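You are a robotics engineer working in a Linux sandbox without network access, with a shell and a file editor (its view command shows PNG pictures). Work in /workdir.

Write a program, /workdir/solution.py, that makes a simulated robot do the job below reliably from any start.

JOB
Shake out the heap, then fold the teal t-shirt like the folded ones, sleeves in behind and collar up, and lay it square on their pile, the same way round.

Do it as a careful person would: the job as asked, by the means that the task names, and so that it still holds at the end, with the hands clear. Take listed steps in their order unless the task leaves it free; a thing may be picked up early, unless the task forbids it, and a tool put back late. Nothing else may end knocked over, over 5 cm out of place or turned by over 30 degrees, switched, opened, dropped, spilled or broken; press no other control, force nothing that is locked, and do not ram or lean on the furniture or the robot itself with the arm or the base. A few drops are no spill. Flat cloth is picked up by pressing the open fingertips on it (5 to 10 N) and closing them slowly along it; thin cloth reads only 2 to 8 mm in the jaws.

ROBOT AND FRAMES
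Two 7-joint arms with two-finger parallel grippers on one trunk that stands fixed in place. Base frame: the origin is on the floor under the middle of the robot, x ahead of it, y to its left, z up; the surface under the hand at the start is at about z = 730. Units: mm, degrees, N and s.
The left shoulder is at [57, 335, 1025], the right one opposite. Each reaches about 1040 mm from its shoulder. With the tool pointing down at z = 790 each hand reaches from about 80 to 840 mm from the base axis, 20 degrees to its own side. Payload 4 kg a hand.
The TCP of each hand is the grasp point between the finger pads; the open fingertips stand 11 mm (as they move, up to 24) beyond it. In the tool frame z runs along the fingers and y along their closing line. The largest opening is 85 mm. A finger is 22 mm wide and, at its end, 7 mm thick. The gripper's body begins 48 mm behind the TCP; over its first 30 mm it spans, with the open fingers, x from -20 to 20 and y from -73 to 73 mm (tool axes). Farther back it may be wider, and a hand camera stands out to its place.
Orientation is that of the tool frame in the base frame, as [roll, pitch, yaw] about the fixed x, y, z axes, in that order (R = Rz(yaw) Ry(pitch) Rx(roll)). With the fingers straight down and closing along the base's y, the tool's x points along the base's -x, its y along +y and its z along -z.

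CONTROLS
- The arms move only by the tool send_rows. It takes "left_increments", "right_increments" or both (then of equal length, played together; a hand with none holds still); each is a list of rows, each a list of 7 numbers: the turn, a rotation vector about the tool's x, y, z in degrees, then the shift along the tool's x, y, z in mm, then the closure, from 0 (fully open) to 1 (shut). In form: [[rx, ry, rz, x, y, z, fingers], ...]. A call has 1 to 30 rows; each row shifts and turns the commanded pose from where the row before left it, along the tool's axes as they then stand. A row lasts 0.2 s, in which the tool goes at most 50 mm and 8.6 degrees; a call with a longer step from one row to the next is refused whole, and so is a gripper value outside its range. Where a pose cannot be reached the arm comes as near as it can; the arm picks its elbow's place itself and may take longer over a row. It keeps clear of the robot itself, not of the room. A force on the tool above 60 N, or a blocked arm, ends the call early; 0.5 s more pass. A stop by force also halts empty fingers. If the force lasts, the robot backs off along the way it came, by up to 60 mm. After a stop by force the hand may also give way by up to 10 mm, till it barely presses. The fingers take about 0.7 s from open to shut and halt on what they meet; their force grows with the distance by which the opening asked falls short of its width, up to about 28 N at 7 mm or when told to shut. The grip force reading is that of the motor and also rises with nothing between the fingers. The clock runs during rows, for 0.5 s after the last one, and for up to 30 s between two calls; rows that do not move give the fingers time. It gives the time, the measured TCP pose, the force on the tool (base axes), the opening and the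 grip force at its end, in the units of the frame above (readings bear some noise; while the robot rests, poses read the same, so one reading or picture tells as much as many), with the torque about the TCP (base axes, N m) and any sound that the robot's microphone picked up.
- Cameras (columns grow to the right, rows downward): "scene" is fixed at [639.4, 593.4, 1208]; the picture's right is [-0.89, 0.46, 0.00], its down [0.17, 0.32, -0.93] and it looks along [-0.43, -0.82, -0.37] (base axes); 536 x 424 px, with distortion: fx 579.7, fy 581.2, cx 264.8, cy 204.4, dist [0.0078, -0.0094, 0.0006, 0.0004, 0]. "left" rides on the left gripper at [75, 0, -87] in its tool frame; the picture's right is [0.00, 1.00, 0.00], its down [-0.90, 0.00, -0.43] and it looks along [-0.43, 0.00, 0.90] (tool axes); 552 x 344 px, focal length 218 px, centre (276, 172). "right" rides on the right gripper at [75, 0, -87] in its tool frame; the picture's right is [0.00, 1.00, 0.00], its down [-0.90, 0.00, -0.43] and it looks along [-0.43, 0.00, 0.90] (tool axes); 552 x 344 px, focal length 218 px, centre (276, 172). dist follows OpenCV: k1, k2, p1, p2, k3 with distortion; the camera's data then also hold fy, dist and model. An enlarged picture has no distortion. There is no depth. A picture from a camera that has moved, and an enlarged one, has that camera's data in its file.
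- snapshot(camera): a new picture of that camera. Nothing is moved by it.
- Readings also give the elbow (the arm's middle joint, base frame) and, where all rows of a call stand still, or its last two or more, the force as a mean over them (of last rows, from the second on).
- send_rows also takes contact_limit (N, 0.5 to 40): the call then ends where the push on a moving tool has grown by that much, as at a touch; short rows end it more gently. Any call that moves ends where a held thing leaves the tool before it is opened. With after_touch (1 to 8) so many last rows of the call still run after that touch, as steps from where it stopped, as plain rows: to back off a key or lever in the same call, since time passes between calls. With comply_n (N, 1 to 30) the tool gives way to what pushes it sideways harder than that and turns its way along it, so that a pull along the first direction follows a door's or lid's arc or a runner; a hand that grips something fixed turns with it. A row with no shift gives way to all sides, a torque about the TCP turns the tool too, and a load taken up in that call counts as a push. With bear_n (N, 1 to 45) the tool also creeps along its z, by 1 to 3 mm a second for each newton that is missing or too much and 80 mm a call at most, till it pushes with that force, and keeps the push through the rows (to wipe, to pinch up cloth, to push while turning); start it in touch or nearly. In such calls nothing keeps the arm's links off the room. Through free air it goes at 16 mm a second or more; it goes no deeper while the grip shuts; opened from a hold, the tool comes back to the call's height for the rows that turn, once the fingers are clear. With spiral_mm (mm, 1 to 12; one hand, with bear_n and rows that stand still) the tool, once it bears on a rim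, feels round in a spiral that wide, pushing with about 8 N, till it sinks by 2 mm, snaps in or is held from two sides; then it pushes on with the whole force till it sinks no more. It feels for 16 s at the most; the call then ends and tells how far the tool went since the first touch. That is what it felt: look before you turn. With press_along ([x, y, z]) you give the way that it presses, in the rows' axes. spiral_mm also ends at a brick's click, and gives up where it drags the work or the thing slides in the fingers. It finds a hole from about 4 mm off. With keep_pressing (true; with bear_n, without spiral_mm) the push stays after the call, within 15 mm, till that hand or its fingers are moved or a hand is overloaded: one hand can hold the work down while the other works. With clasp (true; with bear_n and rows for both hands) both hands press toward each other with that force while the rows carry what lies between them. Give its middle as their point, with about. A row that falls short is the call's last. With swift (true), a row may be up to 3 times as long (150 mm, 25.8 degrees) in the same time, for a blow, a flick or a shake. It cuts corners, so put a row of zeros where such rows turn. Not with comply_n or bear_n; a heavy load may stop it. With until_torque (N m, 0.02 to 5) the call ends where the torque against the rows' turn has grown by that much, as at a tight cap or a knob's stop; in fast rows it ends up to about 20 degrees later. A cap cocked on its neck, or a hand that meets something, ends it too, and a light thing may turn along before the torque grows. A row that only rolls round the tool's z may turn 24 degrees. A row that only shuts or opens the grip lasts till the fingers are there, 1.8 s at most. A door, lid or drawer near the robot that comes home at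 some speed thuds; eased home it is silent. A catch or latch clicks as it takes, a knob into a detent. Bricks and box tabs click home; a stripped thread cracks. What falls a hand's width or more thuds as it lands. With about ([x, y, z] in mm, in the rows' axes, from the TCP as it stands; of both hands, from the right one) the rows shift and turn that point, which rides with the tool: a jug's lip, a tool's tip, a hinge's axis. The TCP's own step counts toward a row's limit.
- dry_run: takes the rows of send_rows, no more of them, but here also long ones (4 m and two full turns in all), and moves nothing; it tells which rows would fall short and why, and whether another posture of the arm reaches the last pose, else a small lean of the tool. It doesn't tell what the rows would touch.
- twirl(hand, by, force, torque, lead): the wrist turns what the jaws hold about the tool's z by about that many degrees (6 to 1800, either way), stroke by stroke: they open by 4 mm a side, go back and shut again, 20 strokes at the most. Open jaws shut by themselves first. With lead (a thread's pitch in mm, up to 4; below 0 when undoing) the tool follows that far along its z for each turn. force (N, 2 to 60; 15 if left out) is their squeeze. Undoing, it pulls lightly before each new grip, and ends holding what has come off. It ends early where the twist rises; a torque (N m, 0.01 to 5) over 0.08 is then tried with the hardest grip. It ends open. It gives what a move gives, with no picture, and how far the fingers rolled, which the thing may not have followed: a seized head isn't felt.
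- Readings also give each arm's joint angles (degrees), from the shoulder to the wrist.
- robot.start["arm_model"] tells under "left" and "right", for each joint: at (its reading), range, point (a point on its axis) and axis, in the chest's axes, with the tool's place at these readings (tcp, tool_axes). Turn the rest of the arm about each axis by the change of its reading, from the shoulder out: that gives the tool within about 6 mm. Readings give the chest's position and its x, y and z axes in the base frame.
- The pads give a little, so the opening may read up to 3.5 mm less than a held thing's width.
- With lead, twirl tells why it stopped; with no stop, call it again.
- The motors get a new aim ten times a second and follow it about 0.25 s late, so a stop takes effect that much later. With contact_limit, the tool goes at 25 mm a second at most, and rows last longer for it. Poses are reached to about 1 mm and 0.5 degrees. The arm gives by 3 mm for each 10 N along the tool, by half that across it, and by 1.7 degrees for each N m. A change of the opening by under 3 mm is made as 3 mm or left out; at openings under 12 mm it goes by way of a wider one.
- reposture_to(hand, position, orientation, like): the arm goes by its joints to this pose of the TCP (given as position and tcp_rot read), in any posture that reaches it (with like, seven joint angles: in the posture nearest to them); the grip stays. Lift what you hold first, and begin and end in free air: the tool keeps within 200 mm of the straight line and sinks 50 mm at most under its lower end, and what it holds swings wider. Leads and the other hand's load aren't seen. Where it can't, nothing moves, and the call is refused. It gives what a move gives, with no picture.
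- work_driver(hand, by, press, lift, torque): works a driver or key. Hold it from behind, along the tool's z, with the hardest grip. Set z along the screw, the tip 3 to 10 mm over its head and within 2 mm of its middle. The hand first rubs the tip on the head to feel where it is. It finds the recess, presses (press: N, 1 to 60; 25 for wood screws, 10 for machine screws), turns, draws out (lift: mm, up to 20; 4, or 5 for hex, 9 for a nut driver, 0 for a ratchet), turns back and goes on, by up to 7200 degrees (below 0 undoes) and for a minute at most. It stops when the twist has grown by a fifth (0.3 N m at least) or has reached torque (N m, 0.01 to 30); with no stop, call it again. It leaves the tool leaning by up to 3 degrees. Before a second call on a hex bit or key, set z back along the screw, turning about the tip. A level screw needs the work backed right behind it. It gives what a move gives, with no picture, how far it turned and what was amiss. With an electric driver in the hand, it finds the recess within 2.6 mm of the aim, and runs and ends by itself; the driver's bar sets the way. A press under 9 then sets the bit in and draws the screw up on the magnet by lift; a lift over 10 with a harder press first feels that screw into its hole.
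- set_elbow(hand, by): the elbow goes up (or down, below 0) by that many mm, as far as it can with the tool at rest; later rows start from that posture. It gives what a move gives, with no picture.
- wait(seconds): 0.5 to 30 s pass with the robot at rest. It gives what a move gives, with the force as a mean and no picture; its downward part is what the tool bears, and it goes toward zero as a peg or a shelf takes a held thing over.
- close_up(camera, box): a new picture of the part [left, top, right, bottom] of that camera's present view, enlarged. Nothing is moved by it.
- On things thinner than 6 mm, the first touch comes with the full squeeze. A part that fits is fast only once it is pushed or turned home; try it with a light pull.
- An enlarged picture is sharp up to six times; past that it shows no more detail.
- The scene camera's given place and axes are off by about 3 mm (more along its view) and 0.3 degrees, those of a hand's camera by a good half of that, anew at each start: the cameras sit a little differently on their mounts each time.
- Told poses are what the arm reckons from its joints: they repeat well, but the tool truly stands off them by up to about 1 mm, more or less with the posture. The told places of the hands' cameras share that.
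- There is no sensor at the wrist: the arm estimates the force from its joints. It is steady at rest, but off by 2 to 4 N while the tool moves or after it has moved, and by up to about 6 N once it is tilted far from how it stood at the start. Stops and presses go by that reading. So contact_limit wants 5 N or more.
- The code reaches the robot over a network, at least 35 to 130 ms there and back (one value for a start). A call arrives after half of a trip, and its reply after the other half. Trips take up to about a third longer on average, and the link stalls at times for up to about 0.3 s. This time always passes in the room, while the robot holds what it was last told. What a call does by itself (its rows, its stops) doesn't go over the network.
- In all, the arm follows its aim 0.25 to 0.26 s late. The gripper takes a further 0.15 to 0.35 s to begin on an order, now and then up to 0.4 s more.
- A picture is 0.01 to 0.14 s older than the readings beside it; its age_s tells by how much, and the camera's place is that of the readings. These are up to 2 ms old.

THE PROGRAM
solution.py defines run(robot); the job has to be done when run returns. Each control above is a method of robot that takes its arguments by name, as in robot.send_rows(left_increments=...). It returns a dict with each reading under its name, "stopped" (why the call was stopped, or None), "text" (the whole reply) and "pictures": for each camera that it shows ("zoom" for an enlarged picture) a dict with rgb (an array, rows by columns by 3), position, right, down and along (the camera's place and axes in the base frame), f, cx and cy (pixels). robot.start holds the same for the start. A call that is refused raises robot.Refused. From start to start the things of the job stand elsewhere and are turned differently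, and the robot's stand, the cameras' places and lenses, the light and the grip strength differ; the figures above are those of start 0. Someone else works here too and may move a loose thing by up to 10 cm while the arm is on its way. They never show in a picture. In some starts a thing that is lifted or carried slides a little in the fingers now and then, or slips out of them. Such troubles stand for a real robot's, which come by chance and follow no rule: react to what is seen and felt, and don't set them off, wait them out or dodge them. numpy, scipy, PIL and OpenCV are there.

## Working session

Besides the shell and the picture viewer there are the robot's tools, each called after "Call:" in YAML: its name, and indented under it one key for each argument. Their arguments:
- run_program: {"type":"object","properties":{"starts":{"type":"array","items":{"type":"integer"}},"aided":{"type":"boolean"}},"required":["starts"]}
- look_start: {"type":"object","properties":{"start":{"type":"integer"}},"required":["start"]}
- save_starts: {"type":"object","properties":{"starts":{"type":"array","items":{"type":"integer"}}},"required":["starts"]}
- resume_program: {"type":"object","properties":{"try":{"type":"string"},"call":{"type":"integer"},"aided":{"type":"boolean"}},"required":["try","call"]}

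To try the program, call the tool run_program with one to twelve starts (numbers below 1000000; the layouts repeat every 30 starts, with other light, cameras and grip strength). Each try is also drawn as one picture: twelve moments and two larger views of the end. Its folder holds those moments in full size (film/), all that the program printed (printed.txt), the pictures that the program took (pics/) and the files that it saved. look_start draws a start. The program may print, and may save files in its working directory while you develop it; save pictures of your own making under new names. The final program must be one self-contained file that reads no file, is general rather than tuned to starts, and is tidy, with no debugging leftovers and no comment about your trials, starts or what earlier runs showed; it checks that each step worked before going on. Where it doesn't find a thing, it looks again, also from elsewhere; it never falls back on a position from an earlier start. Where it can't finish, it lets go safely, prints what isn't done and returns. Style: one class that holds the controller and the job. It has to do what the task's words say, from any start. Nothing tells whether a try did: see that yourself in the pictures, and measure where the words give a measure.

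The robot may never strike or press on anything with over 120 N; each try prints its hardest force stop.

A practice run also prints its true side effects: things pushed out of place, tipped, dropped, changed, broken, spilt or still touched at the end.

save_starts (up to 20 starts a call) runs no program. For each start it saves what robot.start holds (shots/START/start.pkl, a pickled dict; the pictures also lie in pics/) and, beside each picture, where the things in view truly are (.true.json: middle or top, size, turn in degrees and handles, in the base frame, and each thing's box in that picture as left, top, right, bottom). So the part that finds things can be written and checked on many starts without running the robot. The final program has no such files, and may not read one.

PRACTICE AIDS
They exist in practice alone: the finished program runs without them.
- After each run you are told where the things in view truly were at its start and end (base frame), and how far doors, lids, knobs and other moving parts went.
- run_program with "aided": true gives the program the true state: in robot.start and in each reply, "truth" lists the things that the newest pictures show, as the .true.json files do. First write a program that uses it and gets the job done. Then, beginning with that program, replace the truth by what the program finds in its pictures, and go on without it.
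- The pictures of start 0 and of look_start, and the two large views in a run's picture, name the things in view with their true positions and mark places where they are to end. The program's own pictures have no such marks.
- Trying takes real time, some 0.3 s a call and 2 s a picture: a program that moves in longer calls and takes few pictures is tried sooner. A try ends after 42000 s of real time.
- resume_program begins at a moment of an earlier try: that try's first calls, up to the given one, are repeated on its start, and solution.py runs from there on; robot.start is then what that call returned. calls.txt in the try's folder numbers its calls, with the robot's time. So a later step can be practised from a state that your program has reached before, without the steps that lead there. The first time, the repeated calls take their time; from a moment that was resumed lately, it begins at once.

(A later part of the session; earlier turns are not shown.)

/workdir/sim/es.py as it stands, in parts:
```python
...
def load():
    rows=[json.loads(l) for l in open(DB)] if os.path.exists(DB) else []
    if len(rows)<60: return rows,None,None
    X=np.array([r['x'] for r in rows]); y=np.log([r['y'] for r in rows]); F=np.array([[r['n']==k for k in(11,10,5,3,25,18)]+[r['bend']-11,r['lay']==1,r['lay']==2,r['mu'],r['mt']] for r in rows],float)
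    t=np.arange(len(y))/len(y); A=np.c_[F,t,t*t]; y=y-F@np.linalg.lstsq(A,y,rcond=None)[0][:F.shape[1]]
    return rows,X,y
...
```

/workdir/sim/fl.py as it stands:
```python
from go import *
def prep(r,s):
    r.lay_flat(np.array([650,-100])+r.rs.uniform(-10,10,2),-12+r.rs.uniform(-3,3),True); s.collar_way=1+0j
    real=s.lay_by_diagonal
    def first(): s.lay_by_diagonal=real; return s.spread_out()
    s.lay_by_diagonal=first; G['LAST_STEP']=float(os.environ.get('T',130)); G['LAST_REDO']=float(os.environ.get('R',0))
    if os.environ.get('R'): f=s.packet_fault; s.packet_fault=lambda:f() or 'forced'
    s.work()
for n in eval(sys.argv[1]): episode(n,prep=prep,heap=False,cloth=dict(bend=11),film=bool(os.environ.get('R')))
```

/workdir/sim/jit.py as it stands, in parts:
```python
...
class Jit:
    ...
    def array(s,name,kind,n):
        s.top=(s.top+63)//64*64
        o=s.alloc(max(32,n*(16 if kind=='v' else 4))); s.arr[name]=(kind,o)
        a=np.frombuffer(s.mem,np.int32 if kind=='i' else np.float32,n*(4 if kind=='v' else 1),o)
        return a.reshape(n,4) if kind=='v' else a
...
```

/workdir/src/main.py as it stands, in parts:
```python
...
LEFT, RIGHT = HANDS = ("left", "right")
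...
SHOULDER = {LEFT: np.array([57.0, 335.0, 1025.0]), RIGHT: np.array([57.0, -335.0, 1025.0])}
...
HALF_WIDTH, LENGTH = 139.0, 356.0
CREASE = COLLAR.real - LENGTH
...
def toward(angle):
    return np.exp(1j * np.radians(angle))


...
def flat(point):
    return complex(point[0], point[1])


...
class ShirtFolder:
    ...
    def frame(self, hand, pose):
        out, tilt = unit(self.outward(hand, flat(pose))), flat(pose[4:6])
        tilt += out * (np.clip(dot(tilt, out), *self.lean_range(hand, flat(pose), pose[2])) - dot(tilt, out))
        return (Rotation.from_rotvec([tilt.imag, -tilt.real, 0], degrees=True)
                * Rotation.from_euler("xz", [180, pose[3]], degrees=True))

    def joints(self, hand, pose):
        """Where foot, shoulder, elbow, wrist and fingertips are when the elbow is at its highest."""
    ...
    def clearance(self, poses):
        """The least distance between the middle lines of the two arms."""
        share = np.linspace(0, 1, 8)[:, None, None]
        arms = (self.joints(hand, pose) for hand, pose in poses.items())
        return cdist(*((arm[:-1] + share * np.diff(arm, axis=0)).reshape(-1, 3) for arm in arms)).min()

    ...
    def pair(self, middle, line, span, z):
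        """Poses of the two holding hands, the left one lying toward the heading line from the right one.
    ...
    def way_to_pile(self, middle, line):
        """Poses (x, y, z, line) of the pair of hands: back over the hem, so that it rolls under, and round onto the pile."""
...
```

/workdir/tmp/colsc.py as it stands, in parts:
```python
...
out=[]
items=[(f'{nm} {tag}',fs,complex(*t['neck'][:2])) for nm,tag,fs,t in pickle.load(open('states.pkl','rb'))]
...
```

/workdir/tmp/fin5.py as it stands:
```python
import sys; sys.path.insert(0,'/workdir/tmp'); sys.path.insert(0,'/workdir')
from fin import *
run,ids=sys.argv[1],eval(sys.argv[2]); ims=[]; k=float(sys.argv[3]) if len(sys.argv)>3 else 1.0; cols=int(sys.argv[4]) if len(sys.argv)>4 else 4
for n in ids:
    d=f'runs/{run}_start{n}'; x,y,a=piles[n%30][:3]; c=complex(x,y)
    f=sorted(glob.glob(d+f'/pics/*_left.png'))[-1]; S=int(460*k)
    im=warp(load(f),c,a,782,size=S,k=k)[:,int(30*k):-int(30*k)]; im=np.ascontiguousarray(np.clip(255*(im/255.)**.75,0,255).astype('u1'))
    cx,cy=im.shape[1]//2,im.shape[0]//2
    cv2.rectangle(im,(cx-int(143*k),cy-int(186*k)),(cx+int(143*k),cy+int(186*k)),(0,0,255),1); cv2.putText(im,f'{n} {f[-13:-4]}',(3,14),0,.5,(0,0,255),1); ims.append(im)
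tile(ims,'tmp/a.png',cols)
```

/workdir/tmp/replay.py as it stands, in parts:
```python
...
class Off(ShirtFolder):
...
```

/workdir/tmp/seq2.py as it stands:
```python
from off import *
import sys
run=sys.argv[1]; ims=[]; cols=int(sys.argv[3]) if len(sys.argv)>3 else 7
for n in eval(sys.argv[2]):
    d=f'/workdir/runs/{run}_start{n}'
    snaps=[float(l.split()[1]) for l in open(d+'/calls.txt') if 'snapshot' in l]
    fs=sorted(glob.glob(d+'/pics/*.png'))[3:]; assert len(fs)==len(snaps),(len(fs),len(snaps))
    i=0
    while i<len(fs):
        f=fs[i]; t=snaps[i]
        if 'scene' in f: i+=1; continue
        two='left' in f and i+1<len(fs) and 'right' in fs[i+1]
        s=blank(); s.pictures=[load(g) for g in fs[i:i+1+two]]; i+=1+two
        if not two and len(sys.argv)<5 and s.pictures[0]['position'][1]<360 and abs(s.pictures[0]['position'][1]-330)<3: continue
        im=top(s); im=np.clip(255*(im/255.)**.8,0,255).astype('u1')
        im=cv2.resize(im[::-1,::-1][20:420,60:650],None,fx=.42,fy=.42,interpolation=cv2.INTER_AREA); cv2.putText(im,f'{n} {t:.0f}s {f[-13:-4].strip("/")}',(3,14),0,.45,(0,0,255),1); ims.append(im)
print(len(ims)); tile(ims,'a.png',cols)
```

Call:
run_program:
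  starts: [132,133,134,135,136,137,138,139,140,141,142,143]
  aided: false

```text
start 132: the program ran to its end; ended at 277 s after 97 calls; force stops 0; side effects: none; picture: runs/018_start132/film.png
truly, at the start (base frame, mm): teal t-shirt middle [446.0, 8.0, 774.0], its own corners (two of the hem, then the upper outer ends) [[540.0, 15.0, 733.0], [436.0, -11.0, 732.0], [527.0, 133.0, 742.0], [515.0, -52.0, 731.0]], the middle of its top edge [337.0, 39.0, 734.0], 12% lying open; folded purple t-shirt middle [477.0, 464.0, 759.0], turned -93.0 degrees
truly, at the end (base frame, mm): teal t-shirt middle [460.0, 469.0, 784.0], its own corners (two of the hem, then the upper outer ends) [[571.0, 463.0, 783.0], [594.0, 433.0, 781.0], [546.0, 523.0, 792.0], [501.0, 420.0, 793.0]], the middle of its top edge [642.0, 446.0, 771.0], 28% lying open

start 133: the program ran to its end; ended at 1275 s after 430 calls; force stops 0; side effects: none; picture: runs/018_start133/film.png
truly, at the start (base frame, mm): teal t-shirt middle [430.0, 29.0, 784.0], its own corners (two of the hem, then the upper outer ends) [[348.0, 68.0, 732.0], [373.0, 50.0, 732.0], [342.0, -20.0, 756.0], [353.0, -13.0, 731.0]], the middle of its top edge [460.0, 19.0, 817.0], 10% lying open; folded purple t-shirt middle [432.0, 460.0, 759.0], turned -83.0 degrees; folded grey t-shirt middle [447.0, 473.0, 739.0], turned -86.0 degrees
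truly, at the end (base frame, mm): teal t-shirt middle [412.0, 465.0, 783.0], its own corners (two of the hem, then the upper outer ends) [[498.0, 491.0, 778.0], [540.0, 390.0, 776.0], [502.0, 501.0, 780.0], [472.0, 427.0, 784.0]], the middle of its top edge [587.0, 488.0, 771.0], 27% lying open

start 134: the program ran to its end; ended at 402 s after 132 calls; force stops 0; side effects: none; picture: runs/018_start134/film.png
truly, at the start (base frame, mm): teal t-shirt middle [430.0, 53.0, 774.0], its own corners (two of the hem, then the upper outer ends) [[336.0, 45.0, 733.0], [440.0, 71.0, 732.0], [349.0, -72.0, 742.0], [361.0, 112.0, 731.0]], the middle of its top edge [539.0, 21.0, 734.0], 12% lying open; folded purple t-shirt middle [507.0, 475.0, 759.0], turned -70.0 degrees; folded grey t-shirt middle [517.0, 480.0, 739.0], turned -72.0 degrees
truly, at the end (base frame, mm): teal t-shirt middle [507.0, 466.0, 781.0], its own corners (two of the hem, then the upper outer ends) [[620.0, 545.0, 776.0], [653.0, 446.0, 776.0], [581.0, 546.0, 782.0], [581.0, 433.0, 783.0]], the middle of its top edge [678.0, 544.0, 771.0], 30% lying open

start 135: the program ran to its end; ended at 1252 s after 430 calls; force stops 0; side effects: none; picture: runs/018_start135/film.png
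truly, at the start (base frame, mm): teal t-shirt middle [430.0, 28.0, 784.0], its own corners (two of the hem, then the upper outer ends) [[348.0, 67.0, 732.0], [373.0, 50.0, 732.0], [342.0, -20.0, 756.0], [353.0, -13.0, 731.0]], the middle of its top edge [460.0, 19.0, 817.0], 10% lying open; folded purple t-shirt middle [494.0, 388.0, 759.0], turned -88.0 degrees; folded grey t-shirt middle [511.0, 393.0, 739.0], turned -91.0 degrees
truly, at the end (base frame, mm): teal t-shirt middle [479.0, 392.0, 780.0], its own corners (two of the hem, then the upper outer ends) [[583.0, 414.0, 781.0], [616.0, 373.0, 778.0], [564.0, 451.0, 789.0], [551.0, 322.0, 783.0]], the middle of its top edge [667.0, 393.0, 772.0], 29% lying open

start 136: the program ran to its end; ended at 395 s after 131 calls; force stops 0; side effects: none; picture: runs/018_start136/film.png
truly, at the start (base frame, mm): teal t-shirt middle [430.0, 53.0, 774.0], its own corners (two of the hem, then the upper outer ends) [[336.0, 45.0, 733.0], [440.0, 71.0, 732.0], [349.0, -73.0, 742.0], [361.0, 112.0, 731.0]], the middle of its top edge [539.0, 21.0, 734.0], 12% lying open; folded purple t-shirt middle [430.0, 422.0, 759.0], turned -82.0 degrees; folded grey t-shirt middle [444.0, 436.0, 739.0], turned -85.0 degrees
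truly, at the end (base frame, mm): teal t-shirt middle [411.0, 412.0, 782.0], its own corners (two of the hem, then the upper outer ends) [[511.0, 433.0, 783.0], [554.0, 346.0, 774.0], [498.0, 438.0, 785.0], [455.0, 384.0, 781.0]], the middle of its top edge [585.0, 433.0, 771.0], 28% lying open

start 137: the program ran to its end; ended at 291 s after 101 calls; force stops 0; side effects: none; picture: runs/018_start137/film.png
truly, at the start (base frame, mm): teal t-shirt middle [430.0, 53.0, 774.0], its own corners (two of the hem, then the upper outer ends) [[336.0, 45.0, 733.0], [440.0, 71.0, 732.0], [349.0, -72.0, 742.0], [361.0, 112.0, 731.0]], the middle of its top edge [539.0, 21.0, 734.0], 12% lying open; folded purple t-shirt middle [458.0, 455.0, 759.0], turned -75.0 degrees; folded grey t-shirt middle [469.0, 465.0, 739.0], turned -77.0 degrees
truly, at the end (base frame, mm): teal t-shirt middle [437.0, 464.0, 781.0], its own corners (two of the hem, then the upper outer ends) [[548.0, 532.0, 778.0], [558.0, 440.0, 781.0], [514.0, 469.0, 774.0], [520.0, 425.0, 795.0]], the middle of its top edge [608.0, 501.0, 771.0], 28% lying open

start 138: the program ran to its end; ended at 403 s after 128 calls; force stops 0; side effects: none; picture: runs/018_start138/film.png
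truly, at the start (base frame, mm): teal t-shirt middle [430.0, 53.0, 774.0], its own corners (two of the hem, then the upper outer ends) [[336.0, 45.0, 733.0], [440.0, 71.0, 732.0], [349.0, -73.0, 742.0], [361.0, 112.0, 731.0]], the middle of its top edge [539.0, 21.0, 734.0], 12% lying open; folded purple t-shirt middle [506.0, 417.0, 759.0], turned -70.0 degrees; folded grey t-shirt middle [517.0, 423.0, 739.0], turned -73.0 degrees
truly, at the end (base frame, mm): teal t-shirt middle [491.0, 410.0, 781.0], its own corners (two of the hem, then the upper outer ends) [[589.0, 513.0, 780.0], [641.0, 415.0, 779.0], [553.0, 448.0, 788.0], [562.0, 381.0, 783.0]], the middle of its top edge [658.0, 454.0, 771.0], 29% lying open

start 139: the program ran to its end; ended at 290 s after 94 calls; force stops 0; side effects: none; picture: runs/018_start139/film.png
truly, at the start (base frame, mm): teal t-shirt middle [446.0, 32.0, 784.0], its own corners (two of the hem, then the upper outer ends) [[528.0, -7.0, 732.0], [503.0, 10.0, 732.0], [534.0, 80.0, 756.0], [523.0, 73.0, 731.0]], the middle of its top edge [416.0, 41.0, 817.0], 10% lying open; folded purple t-shirt middle [406.0, 495.0, 759.0], turned -86.0 degrees; folded grey t-shirt middle [421.0, 504.0, 739.0], turned -89.0 degrees
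truly, at the end (base frame, mm): teal t-shirt middle [393.0, 498.0, 780.0], its own corners (two of the hem, then the upper outer ends) [[511.0, 557.0, 780.0], [518.0, 466.0, 779.0], [486.0, 549.0, 778.0], [457.0, 456.0, 783.0]], the middle of its top edge [571.0, 508.0, 771.0], 28% lying open

start 140: the program ran to its end; ended at 357 s after 145 calls; force stops 0; side effects: none; picture: runs/018_start140/film.png
truly, at the start (base frame, mm): teal t-shirt middle [430.0, 29.0, 784.0], its own corners (two of the hem, then the upper outer ends) [[348.0, 68.0, 732.0], [373.0, 50.0, 732.0], [342.0, -20.0, 756.0], [353.0, -13.0, 731.0]], the middle of its top edge [460.0, 19.0, 817.0], 10% lying open
truly, at the end (base frame, mm): teal t-shirt middle [806.0, 511.0, 749.0], its own corners (two of the hem, then the upper outer ends) [[778.0, 595.0, 731.0], [766.0, 492.0, 732.0], [875.0, 491.0, 731.0], [841.0, 418.0, 740.0]], the middle of its top edge [965.0, 404.0, 732.0], 24% lying open
Not done: the heap is not shaken out (there is no cloth to pinch).

start 141: the program ran to its end; ended at 1070 s after 366 calls; force stops 0; side effects: none; picture: runs/018_start141/film.png
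truly, at the start (base frame, mm): teal t-shirt middle [446.0, 32.0, 784.0], its own corners (two of the hem, then the upper outer ends) [[528.0, -7.0, 732.0], [503.0, 10.0, 732.0], [534.0, 80.0, 756.0], [523.0, 73.0, 731.0]], the middle of its top edge [416.0, 41.0, 817.0], 10% lying open; folded purple t-shirt middle [462.0, 501.0, 759.0], turned -96.0 degrees; folded grey t-shirt middle [478.0, 499.0, 739.0], turned -99.0 degrees
truly, at the end (base frame, mm): teal t-shirt middle [450.0, 516.0, 781.0], its own corners (two of the hem, then the upper outer ends) [[588.0, 559.0, 781.0], [588.0, 447.0, 777.0], [538.0, 552.0, 779.0], [506.0, 439.0, 790.0]], the middle of its top edge [629.0, 507.0, 771.0], 28% lying open
Not done: the shirt does not lie square on the pile.

start 142: the program ran to its end; ended at 329 s after 105 calls; force stops 0; side effects: none; picture: runs/018_start142/film.png
truly, at the start (base frame, mm): teal t-shirt middle [430.0, 28.0, 784.0], its own corners (two of the hem, then the upper outer ends) [[348.0, 67.0, 732.0], [373.0, 50.0, 732.0], [342.0, -20.0, 756.0], [353.0, -13.0, 731.0]], the middle of its top edge [460.0, 19.0, 817.0], 10% lying open; folded purple t-shirt middle [475.0, 404.0, 759.0], turned -102.0 degrees; folded grey t-shirt middle [490.0, 408.0, 739.0], turned -105.0 degrees
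truly, at the end (base frame, mm): teal t-shirt middle [462.0, 407.0, 782.0], its own corners (two of the hem, then the upper outer ends) [[594.0, 426.0, 779.0], [582.0, 347.0, 785.0], [554.0, 440.0, 777.0], [518.0, 356.0, 789.0]], the middle of its top edge [624.0, 358.0, 771.0], 27% lying open

start 143: the program ran to its end; ended at 266 s after 90 calls; force stops 0; side effects: none; picture: runs/018_start143/film.png
truly, at the start (base frame, mm): teal t-shirt middle [446.0, 7.0, 774.0], its own corners (two of the hem, then the upper outer ends) [[540.0, 15.0, 733.0], [436.0, -11.0, 732.0], [527.0, 133.0, 742.0], [515.0, -52.0, 731.0]], the middle of its top edge [337.0, 39.0, 734.0], 12% lying open; folded purple t-shirt middle [457.0, 446.0, 759.0], turned -101.0 degrees; folded grey t-shirt middle [472.0, 449.0, 739.0], turned -104.0 degrees
truly, at the end (base frame, mm): teal t-shirt middle [450.0, 455.0, 781.0], its own corners (two of the hem, then the upper outer ends) [[573.0, 473.0, 777.0], [575.0, 369.0, 783.0], [537.0, 469.0, 780.0], [504.0, 386.0, 783.0]], the middle of its top edge [623.0, 404.0, 771.0], 29% lying open
```

```bash
cd /workdir; cmp solution.py tmp/main_v10.py && echo same; python3 - <<'E'
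import json
p=json.load(open('/workdir/sim/piles.json')); print({k:p[k] for k in sorted(p,key=int) if int(k)>=12})
E
cd tmp; python3 seq2.py 018 "[140]" 6 all
```

```text
same
{'12': [477.0, 464.0, -3.0], '13': [432.0, 460.0, 7.0], '14': [507.0, 475.0, 20.0], '15': [494.0, 388.0, 2.0], '16': [430.0, 422.0, 8.0], '17': [458.0, 455.0, 15.0], '18': [506.0, 417.0, 20.0], '19': [406.0, 495.0, 4.0], '20': [516.0, 516.0, 20.0], '21': [462.0, 501.0, -6.0], '22': [475.0, 404.0, -12.0], '23': [457.0, 446.0, -11.0], '24': [469.0, 419.0, -14.0], '25': [513.0, 521.0, -8.0], '26': [474.0, 443.0, -15.0], '27': [491.0, 498.0, -1.0], '28': [464.0, 526.0, 10.0], '29': [474.0, 487.0, 17.0]}
18
```

View /workdir/runs/018_start140/film.png

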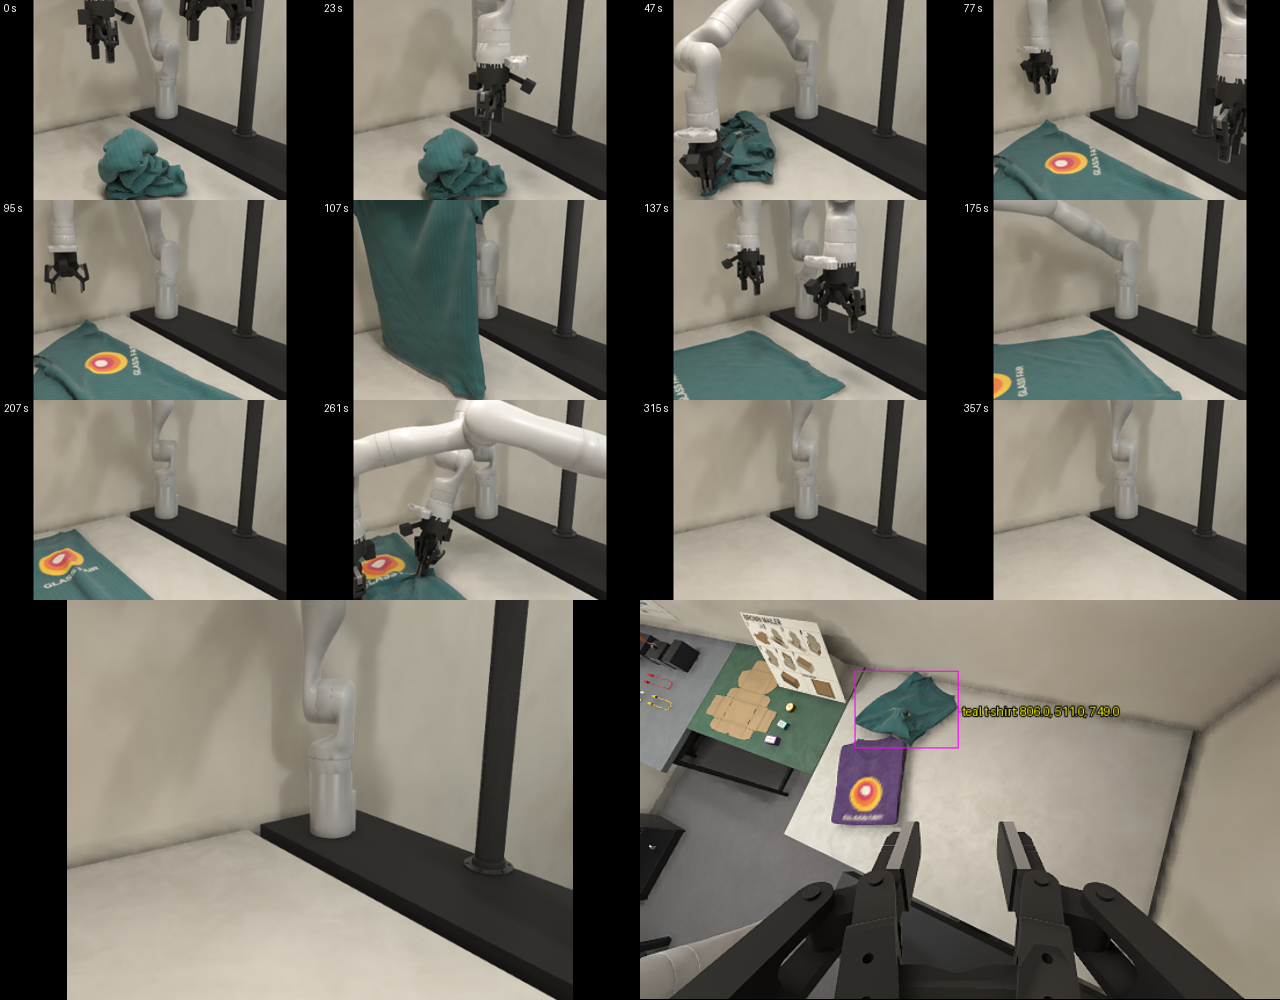

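View /workdir/tmp/a.png

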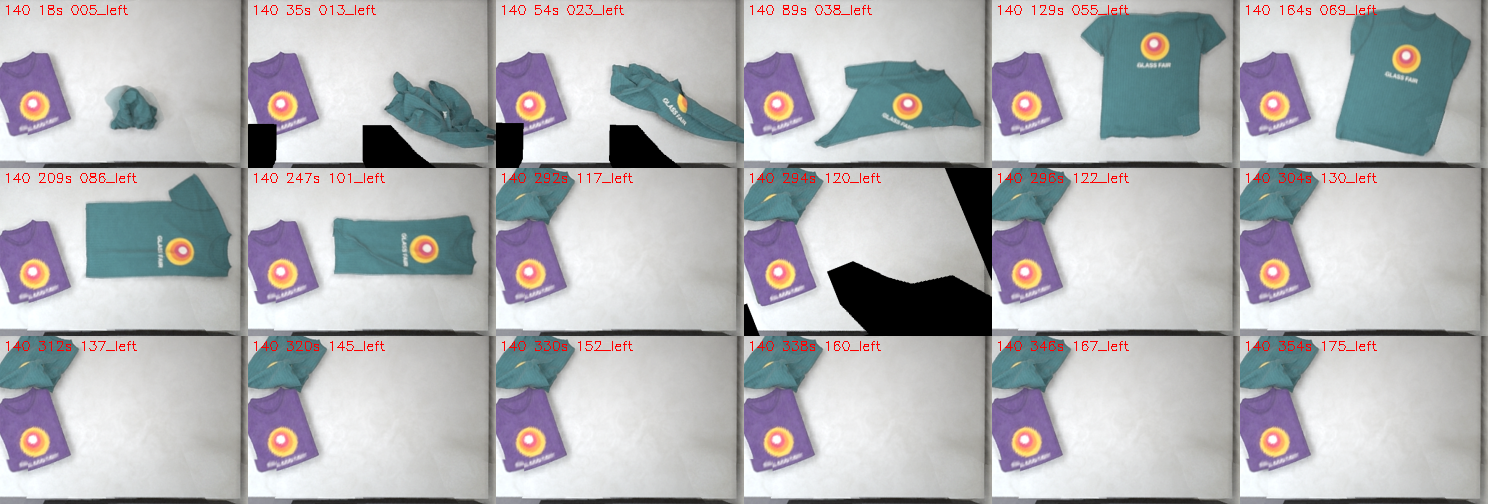

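```bash
cd /workdir; awk '$2>245 && $2<298 {printf "%s:%s:%s ",$1,$2,substr($4,1,4)}' runs/018_start140/calls.txt; echo; cd tmp; python3 meas.py 018 "[n for n in range(132,144) if n!=140]"; cd ..; python3 tmp/fin5.py 018 "[n for n in range(132,144) if n!=140]" 1.1 4
```

```text
72:245.1:repo 73:247.3:send 74:247.3:snap 75:247.3:snap 76:251.8:repo 77:255.6:repo 78:256.9:send 79:260.1:send 80:261.4:send 81:262.6:send 82:265.9:send 83:273.6:send 84:283.4:send 85:286.7:repo 86:290.5:repo 87:292.0:send 88:292.0:snap 89:292.1:snap 90:294.0:repo 91:294.1:snap 92:295.8:repo 93:295.9:snap 94:295.9:snap 95:296.9:send 
132 pile [143. 136. 171. 179.] | edges vs seen pile [-1.  8. -2.  3.] vs nominal [ -1.   1. -17.  -4.] | size 285.0 351.0 | min side [ -7. -19.] | out of line [2. 3.] beyond median [3. 9.] | collar off -10
133 pile [137. 137. 172. 179.] | edges vs seen pile [ 9. -0. -1. 10.] vs nominal [  3.  -6. -15.   3.] | size 283.0 360.0 | min side [ -9. -16.] | out of line [2. 8.] beyond median [8. 9.] | collar off -3
134 pile [139. 136. 166. 178.] | edges vs seen pile [ 7. 20. 28.  0.] vs nominal [ 3. 12.  8. -8.] | size 302.0 372.0 | min side [-14. -10.] | out of line [3. 9.] beyond median [11. 18.] | collar off 13
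135 pile [138. 136. 166. 180.] | edges vs seen pile [ 9.  1. 20. 14.] vs nominal [ 5. -6. -0.  8.] | size 285.0 379.0 | min side [ -4. -19.] | out of line [3. 0.] beyond median [ 5. 10.] | collar off -5
136 pile [138. 137. 167. 180.] | edges vs seen pile [-2. 21. -6. 11.] vs nominal [ -7.  15. -25.   5.] | size 294.0 352.0 | min side [-15.  -8.] | out of line [1. 8.] beyond median [ 2. 18.] | collar off -9
137 pile [145. 133. 170. 183.] | edges vs seen pile [12. -0.  2.  7.] vs nominal [ 14. -11. -14.   4.] | size 290.0 363.0 | min side [  6. -24.] | out of line [1. 7.] beyond median [3. 9.] | collar off -10
138 pile [136. 142. 167. 180.] | edges vs seen pile [ 6. 18.  6.  5.] vs nominal [ -1.  17. -12.  -0.] | size 301.0 359.0 | min side [-8.  0.] | out of line [2. 2.] beyond median [ 2. 11.] | collar off -16
139 pile [144. 136. 168. 178.] | edges vs seen pile [ 1.  5. 12. 14.] vs nominal [ 2. -2. -6.  6.] | size 286.0 372.0 | min side [-10. -24.] | out of line [4. 2.] beyond median [ 5. 12.] | collar off -4
141 pile [141. 135. 171. 179.] | edges vs seen pile [21. -9.  7.  4.] vs nominal [ 19. -16.  -8.  -3.] | size 288.0 361.0 | min side [ -1. -31.] | out of line [4. 9.] beyond median [11. 10.] | collar off 10
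142 pile [138. 139. 174. 176.] | edges vs seen pile [ 9.  6. -3.  4.] vs nominal [  4.   2. -15.  -5.] | size 292.0 352.0 | min side [ -9. -14.] | out of line [ 5. 10.] beyond median [ 9. 12.] | collar off -16
143 pile [140. 138. 170. 179.] | edges vs seen pile [14.  7. 13.  7.] vs nominal [12.  2. -3.  0.] | size 300.0 369.0 | min side [  0. -20.] | out of line [5. 3.] beyond median [ 4. 12.] | collar off -19
```

View /workdir/tmp/a.png

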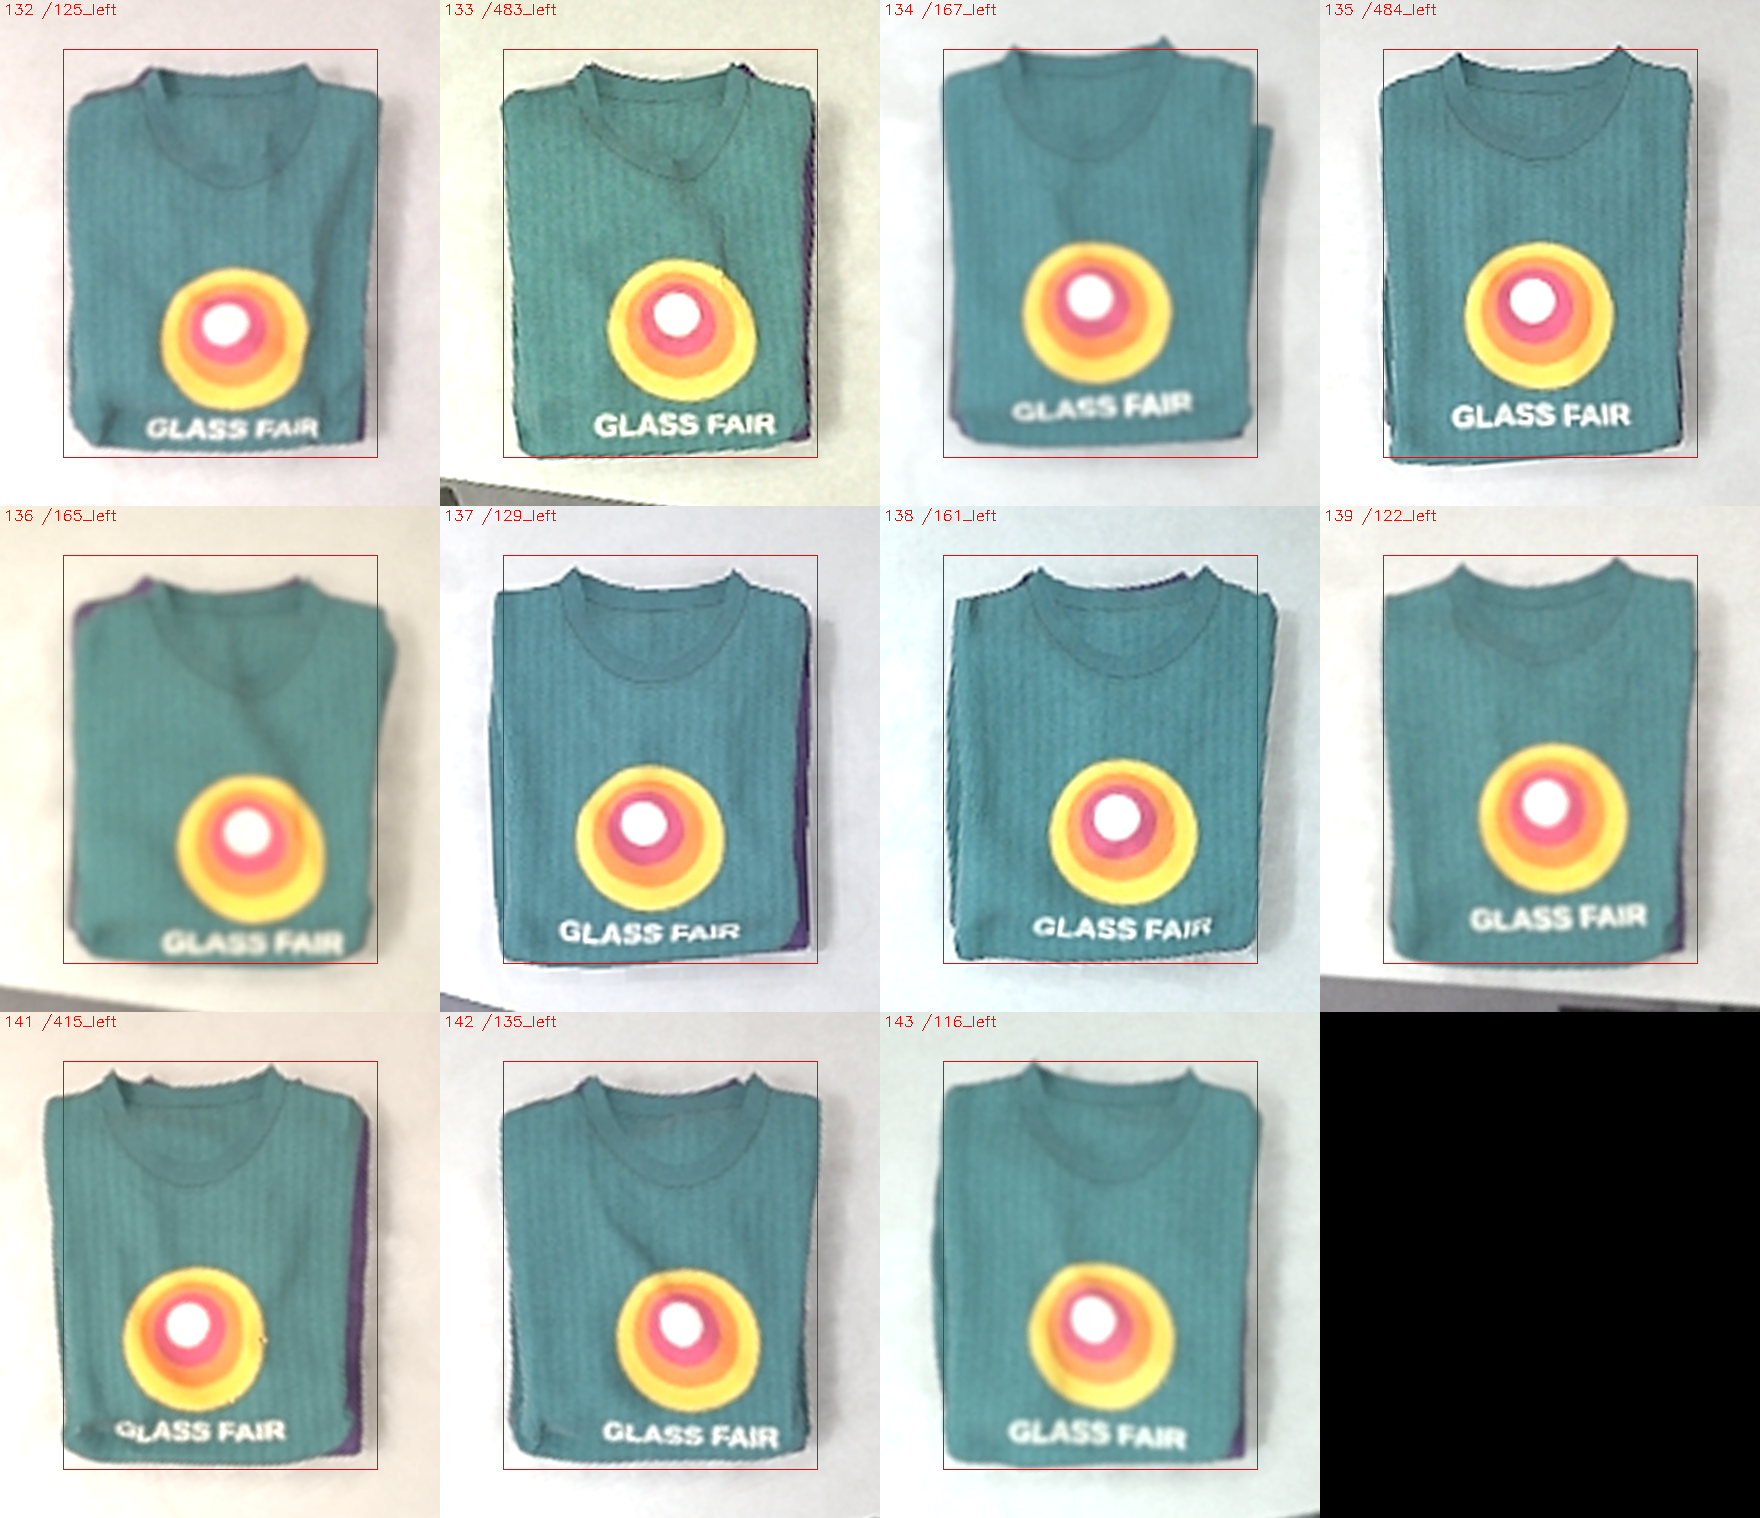

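```bash
cd /workdir; for s in 132 133 134 135 136 137 138 139 140 141 142 143; do python3 - $s <<'E'
import sys
L=[l.split() for l in open(f'/workdir/runs/018_start{sys.argv[1]}/calls.txt')]; prev=0; out=[]
for l in L:
    t=float(l[1]); out.append((l[3][:2],round(t-prev,1))); prev=t
if sys.argv[1]=='140': out=out[:91]
print(sys.argv[1],' '.join(f'{a[0]}{b}' for a,b in out[-14:] if a!='sn'))
E
done; cd tmp; cat > reachp.py <<'E'
from replay import *
piles={int(k):v for k,v in json.load(open('/workdir/sim/piles.json')).items()}
res=[]
for k,(x,y,a) in piles.items():
    s=Off('/workdir/runs/018_start140'); way=toward(a); s.pile=(complex(x,y)-way*(CREASE+LENGTH/2),way); s.placement=(580-140j,-1j); s.twist={LEFT:0,RIGHT:0}
    path=s.way_to_pile(580-45j,4.2); far=[]; 
    for key in path:
        p=s.pair(flat(key),key[3],190,key[2]); J=s.joints(RIGHT,p[RIGHT]); z=s.frame(RIGHT,p[RIGHT]).apply([0,0,1])
        far.append((np.linalg.norm(p[RIGHT][:3]-SHOULDER[RIGHT]),np.linalg.norm(J[3]-J[1]),np.degrees(np.arccos(-z[2])),s.clearance(p)))
    far=np.array(far); res.append((far[:,0].max(),k,x,y,a,far[:,1].max().round(),far[:,2].max().round(),far[:,3].min().round(),far[-1,0].round()))
for r in sorted(res)[::-1][:12]: print(round(r[0]),*r[1:])
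E
python3 reachp.py; cd ../sim; timeout 100 python3 fl.py "[20]" | tail -2
```

```text
132 s1.3 s3.0 s1.4 s1.1 s2.6 s9.4 s1.8 r4.0 r3.2 s1.4 r1.7
133 r4.6 r3.9 s1.6 s3.0 s9.3 s1.6 r3.2 r3.6 s1.5 r1.7
134 r4.5 r3.7 s1.5 s3.3 s10.3 s1.7 r3.4 r4.3 s1.7 r1.9
135 r4.6 r3.7 s1.3 s2.6 s9.7 s2.1 r3.0 r4.3 s1.6 r1.3
136 s2.1 s2.6 s1.5 s1.2 s3.3 s9.7 s2.3 r3.8 r5.3 s1.5 r1.7
137 s1.4 s3.1 s1.4 s1.2 s2.6 s10.4 s1.9 r4.0 r4.0 s1.7 r1.8
138 r4.6 r4.0 s1.4 s2.8 s10.5 s1.8 r3.7 r5.1 s1.6 r1.4
139 s1.5 s3.3 s1.3 s1.2 s2.5 s9.1 s2.0 r4.0 r3.5 s1.6 r2.2
140 s1.3 s3.2 s1.3 s1.2 s3.3 s7.7 s9.8 r3.3 r3.8 s1.5 r1.9
141 s2.1 s3.2 s1.4 s1.7 s3.1 s9.8 s0.8 r4.1 r3.0 s1.5 r2.1
142 r4.5 r4.5 s1.5 s3.3 s9.0 s1.4 r3.3 r3.3 s1.7 r1.5
143 r4.6 r3.8 s1.4 s3.1 s8.8 s0.9 r3.2 r3.3 s1.5 r1.7
1082 20 516.0 516.0 20.0 759.0 83.0 168.0 817.0
1068 10 474.0 523.0 22.0 744.0 82.0 165.0 805.0
1045 14 507.0 475.0 20.0 729.0 73.0 167.0 778.0
1025 28 464.0 526.0 10.0 725.0 63.0 171.0 819.0
1023 29 474.0 487.0 17.0 727.0 63.0 169.0 778.0
1003 18 506.0 417.0 20.0 728.0 57.0 166.0 729.0
986 25 513.0 521.0 -8.0 722.0 51.0 169.0 867.0
982 17 458.0 455.0 15.0 726.0 51.0 167.0 747.0
979 27 491.0 498.0 -1.0 722.0 50.0 167.0 823.0
968 6 457.0 441.0 14.0 726.0 48.0 165.0 736.0
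947 2 512.0 457.0 -5.0 722.0 43.0 167.0 802.0
946 21 462.0 501.0 -6.0 721.0 42.0 167.0 829.0
20 {'ok': False, 'edges': [-21.0, 5.0, 2.0, 27.0], 'neck': [138.0, 6.0], 'up': 0.96, 'top': 1.0, 'wob': 22, 'zmax': 820, 't': 131, 'awake': 26, 'calls': 32} 18s ['right SHORT 10 1 at [745. 444. 857.] q [ 44. 100. -42.   2. ']
```

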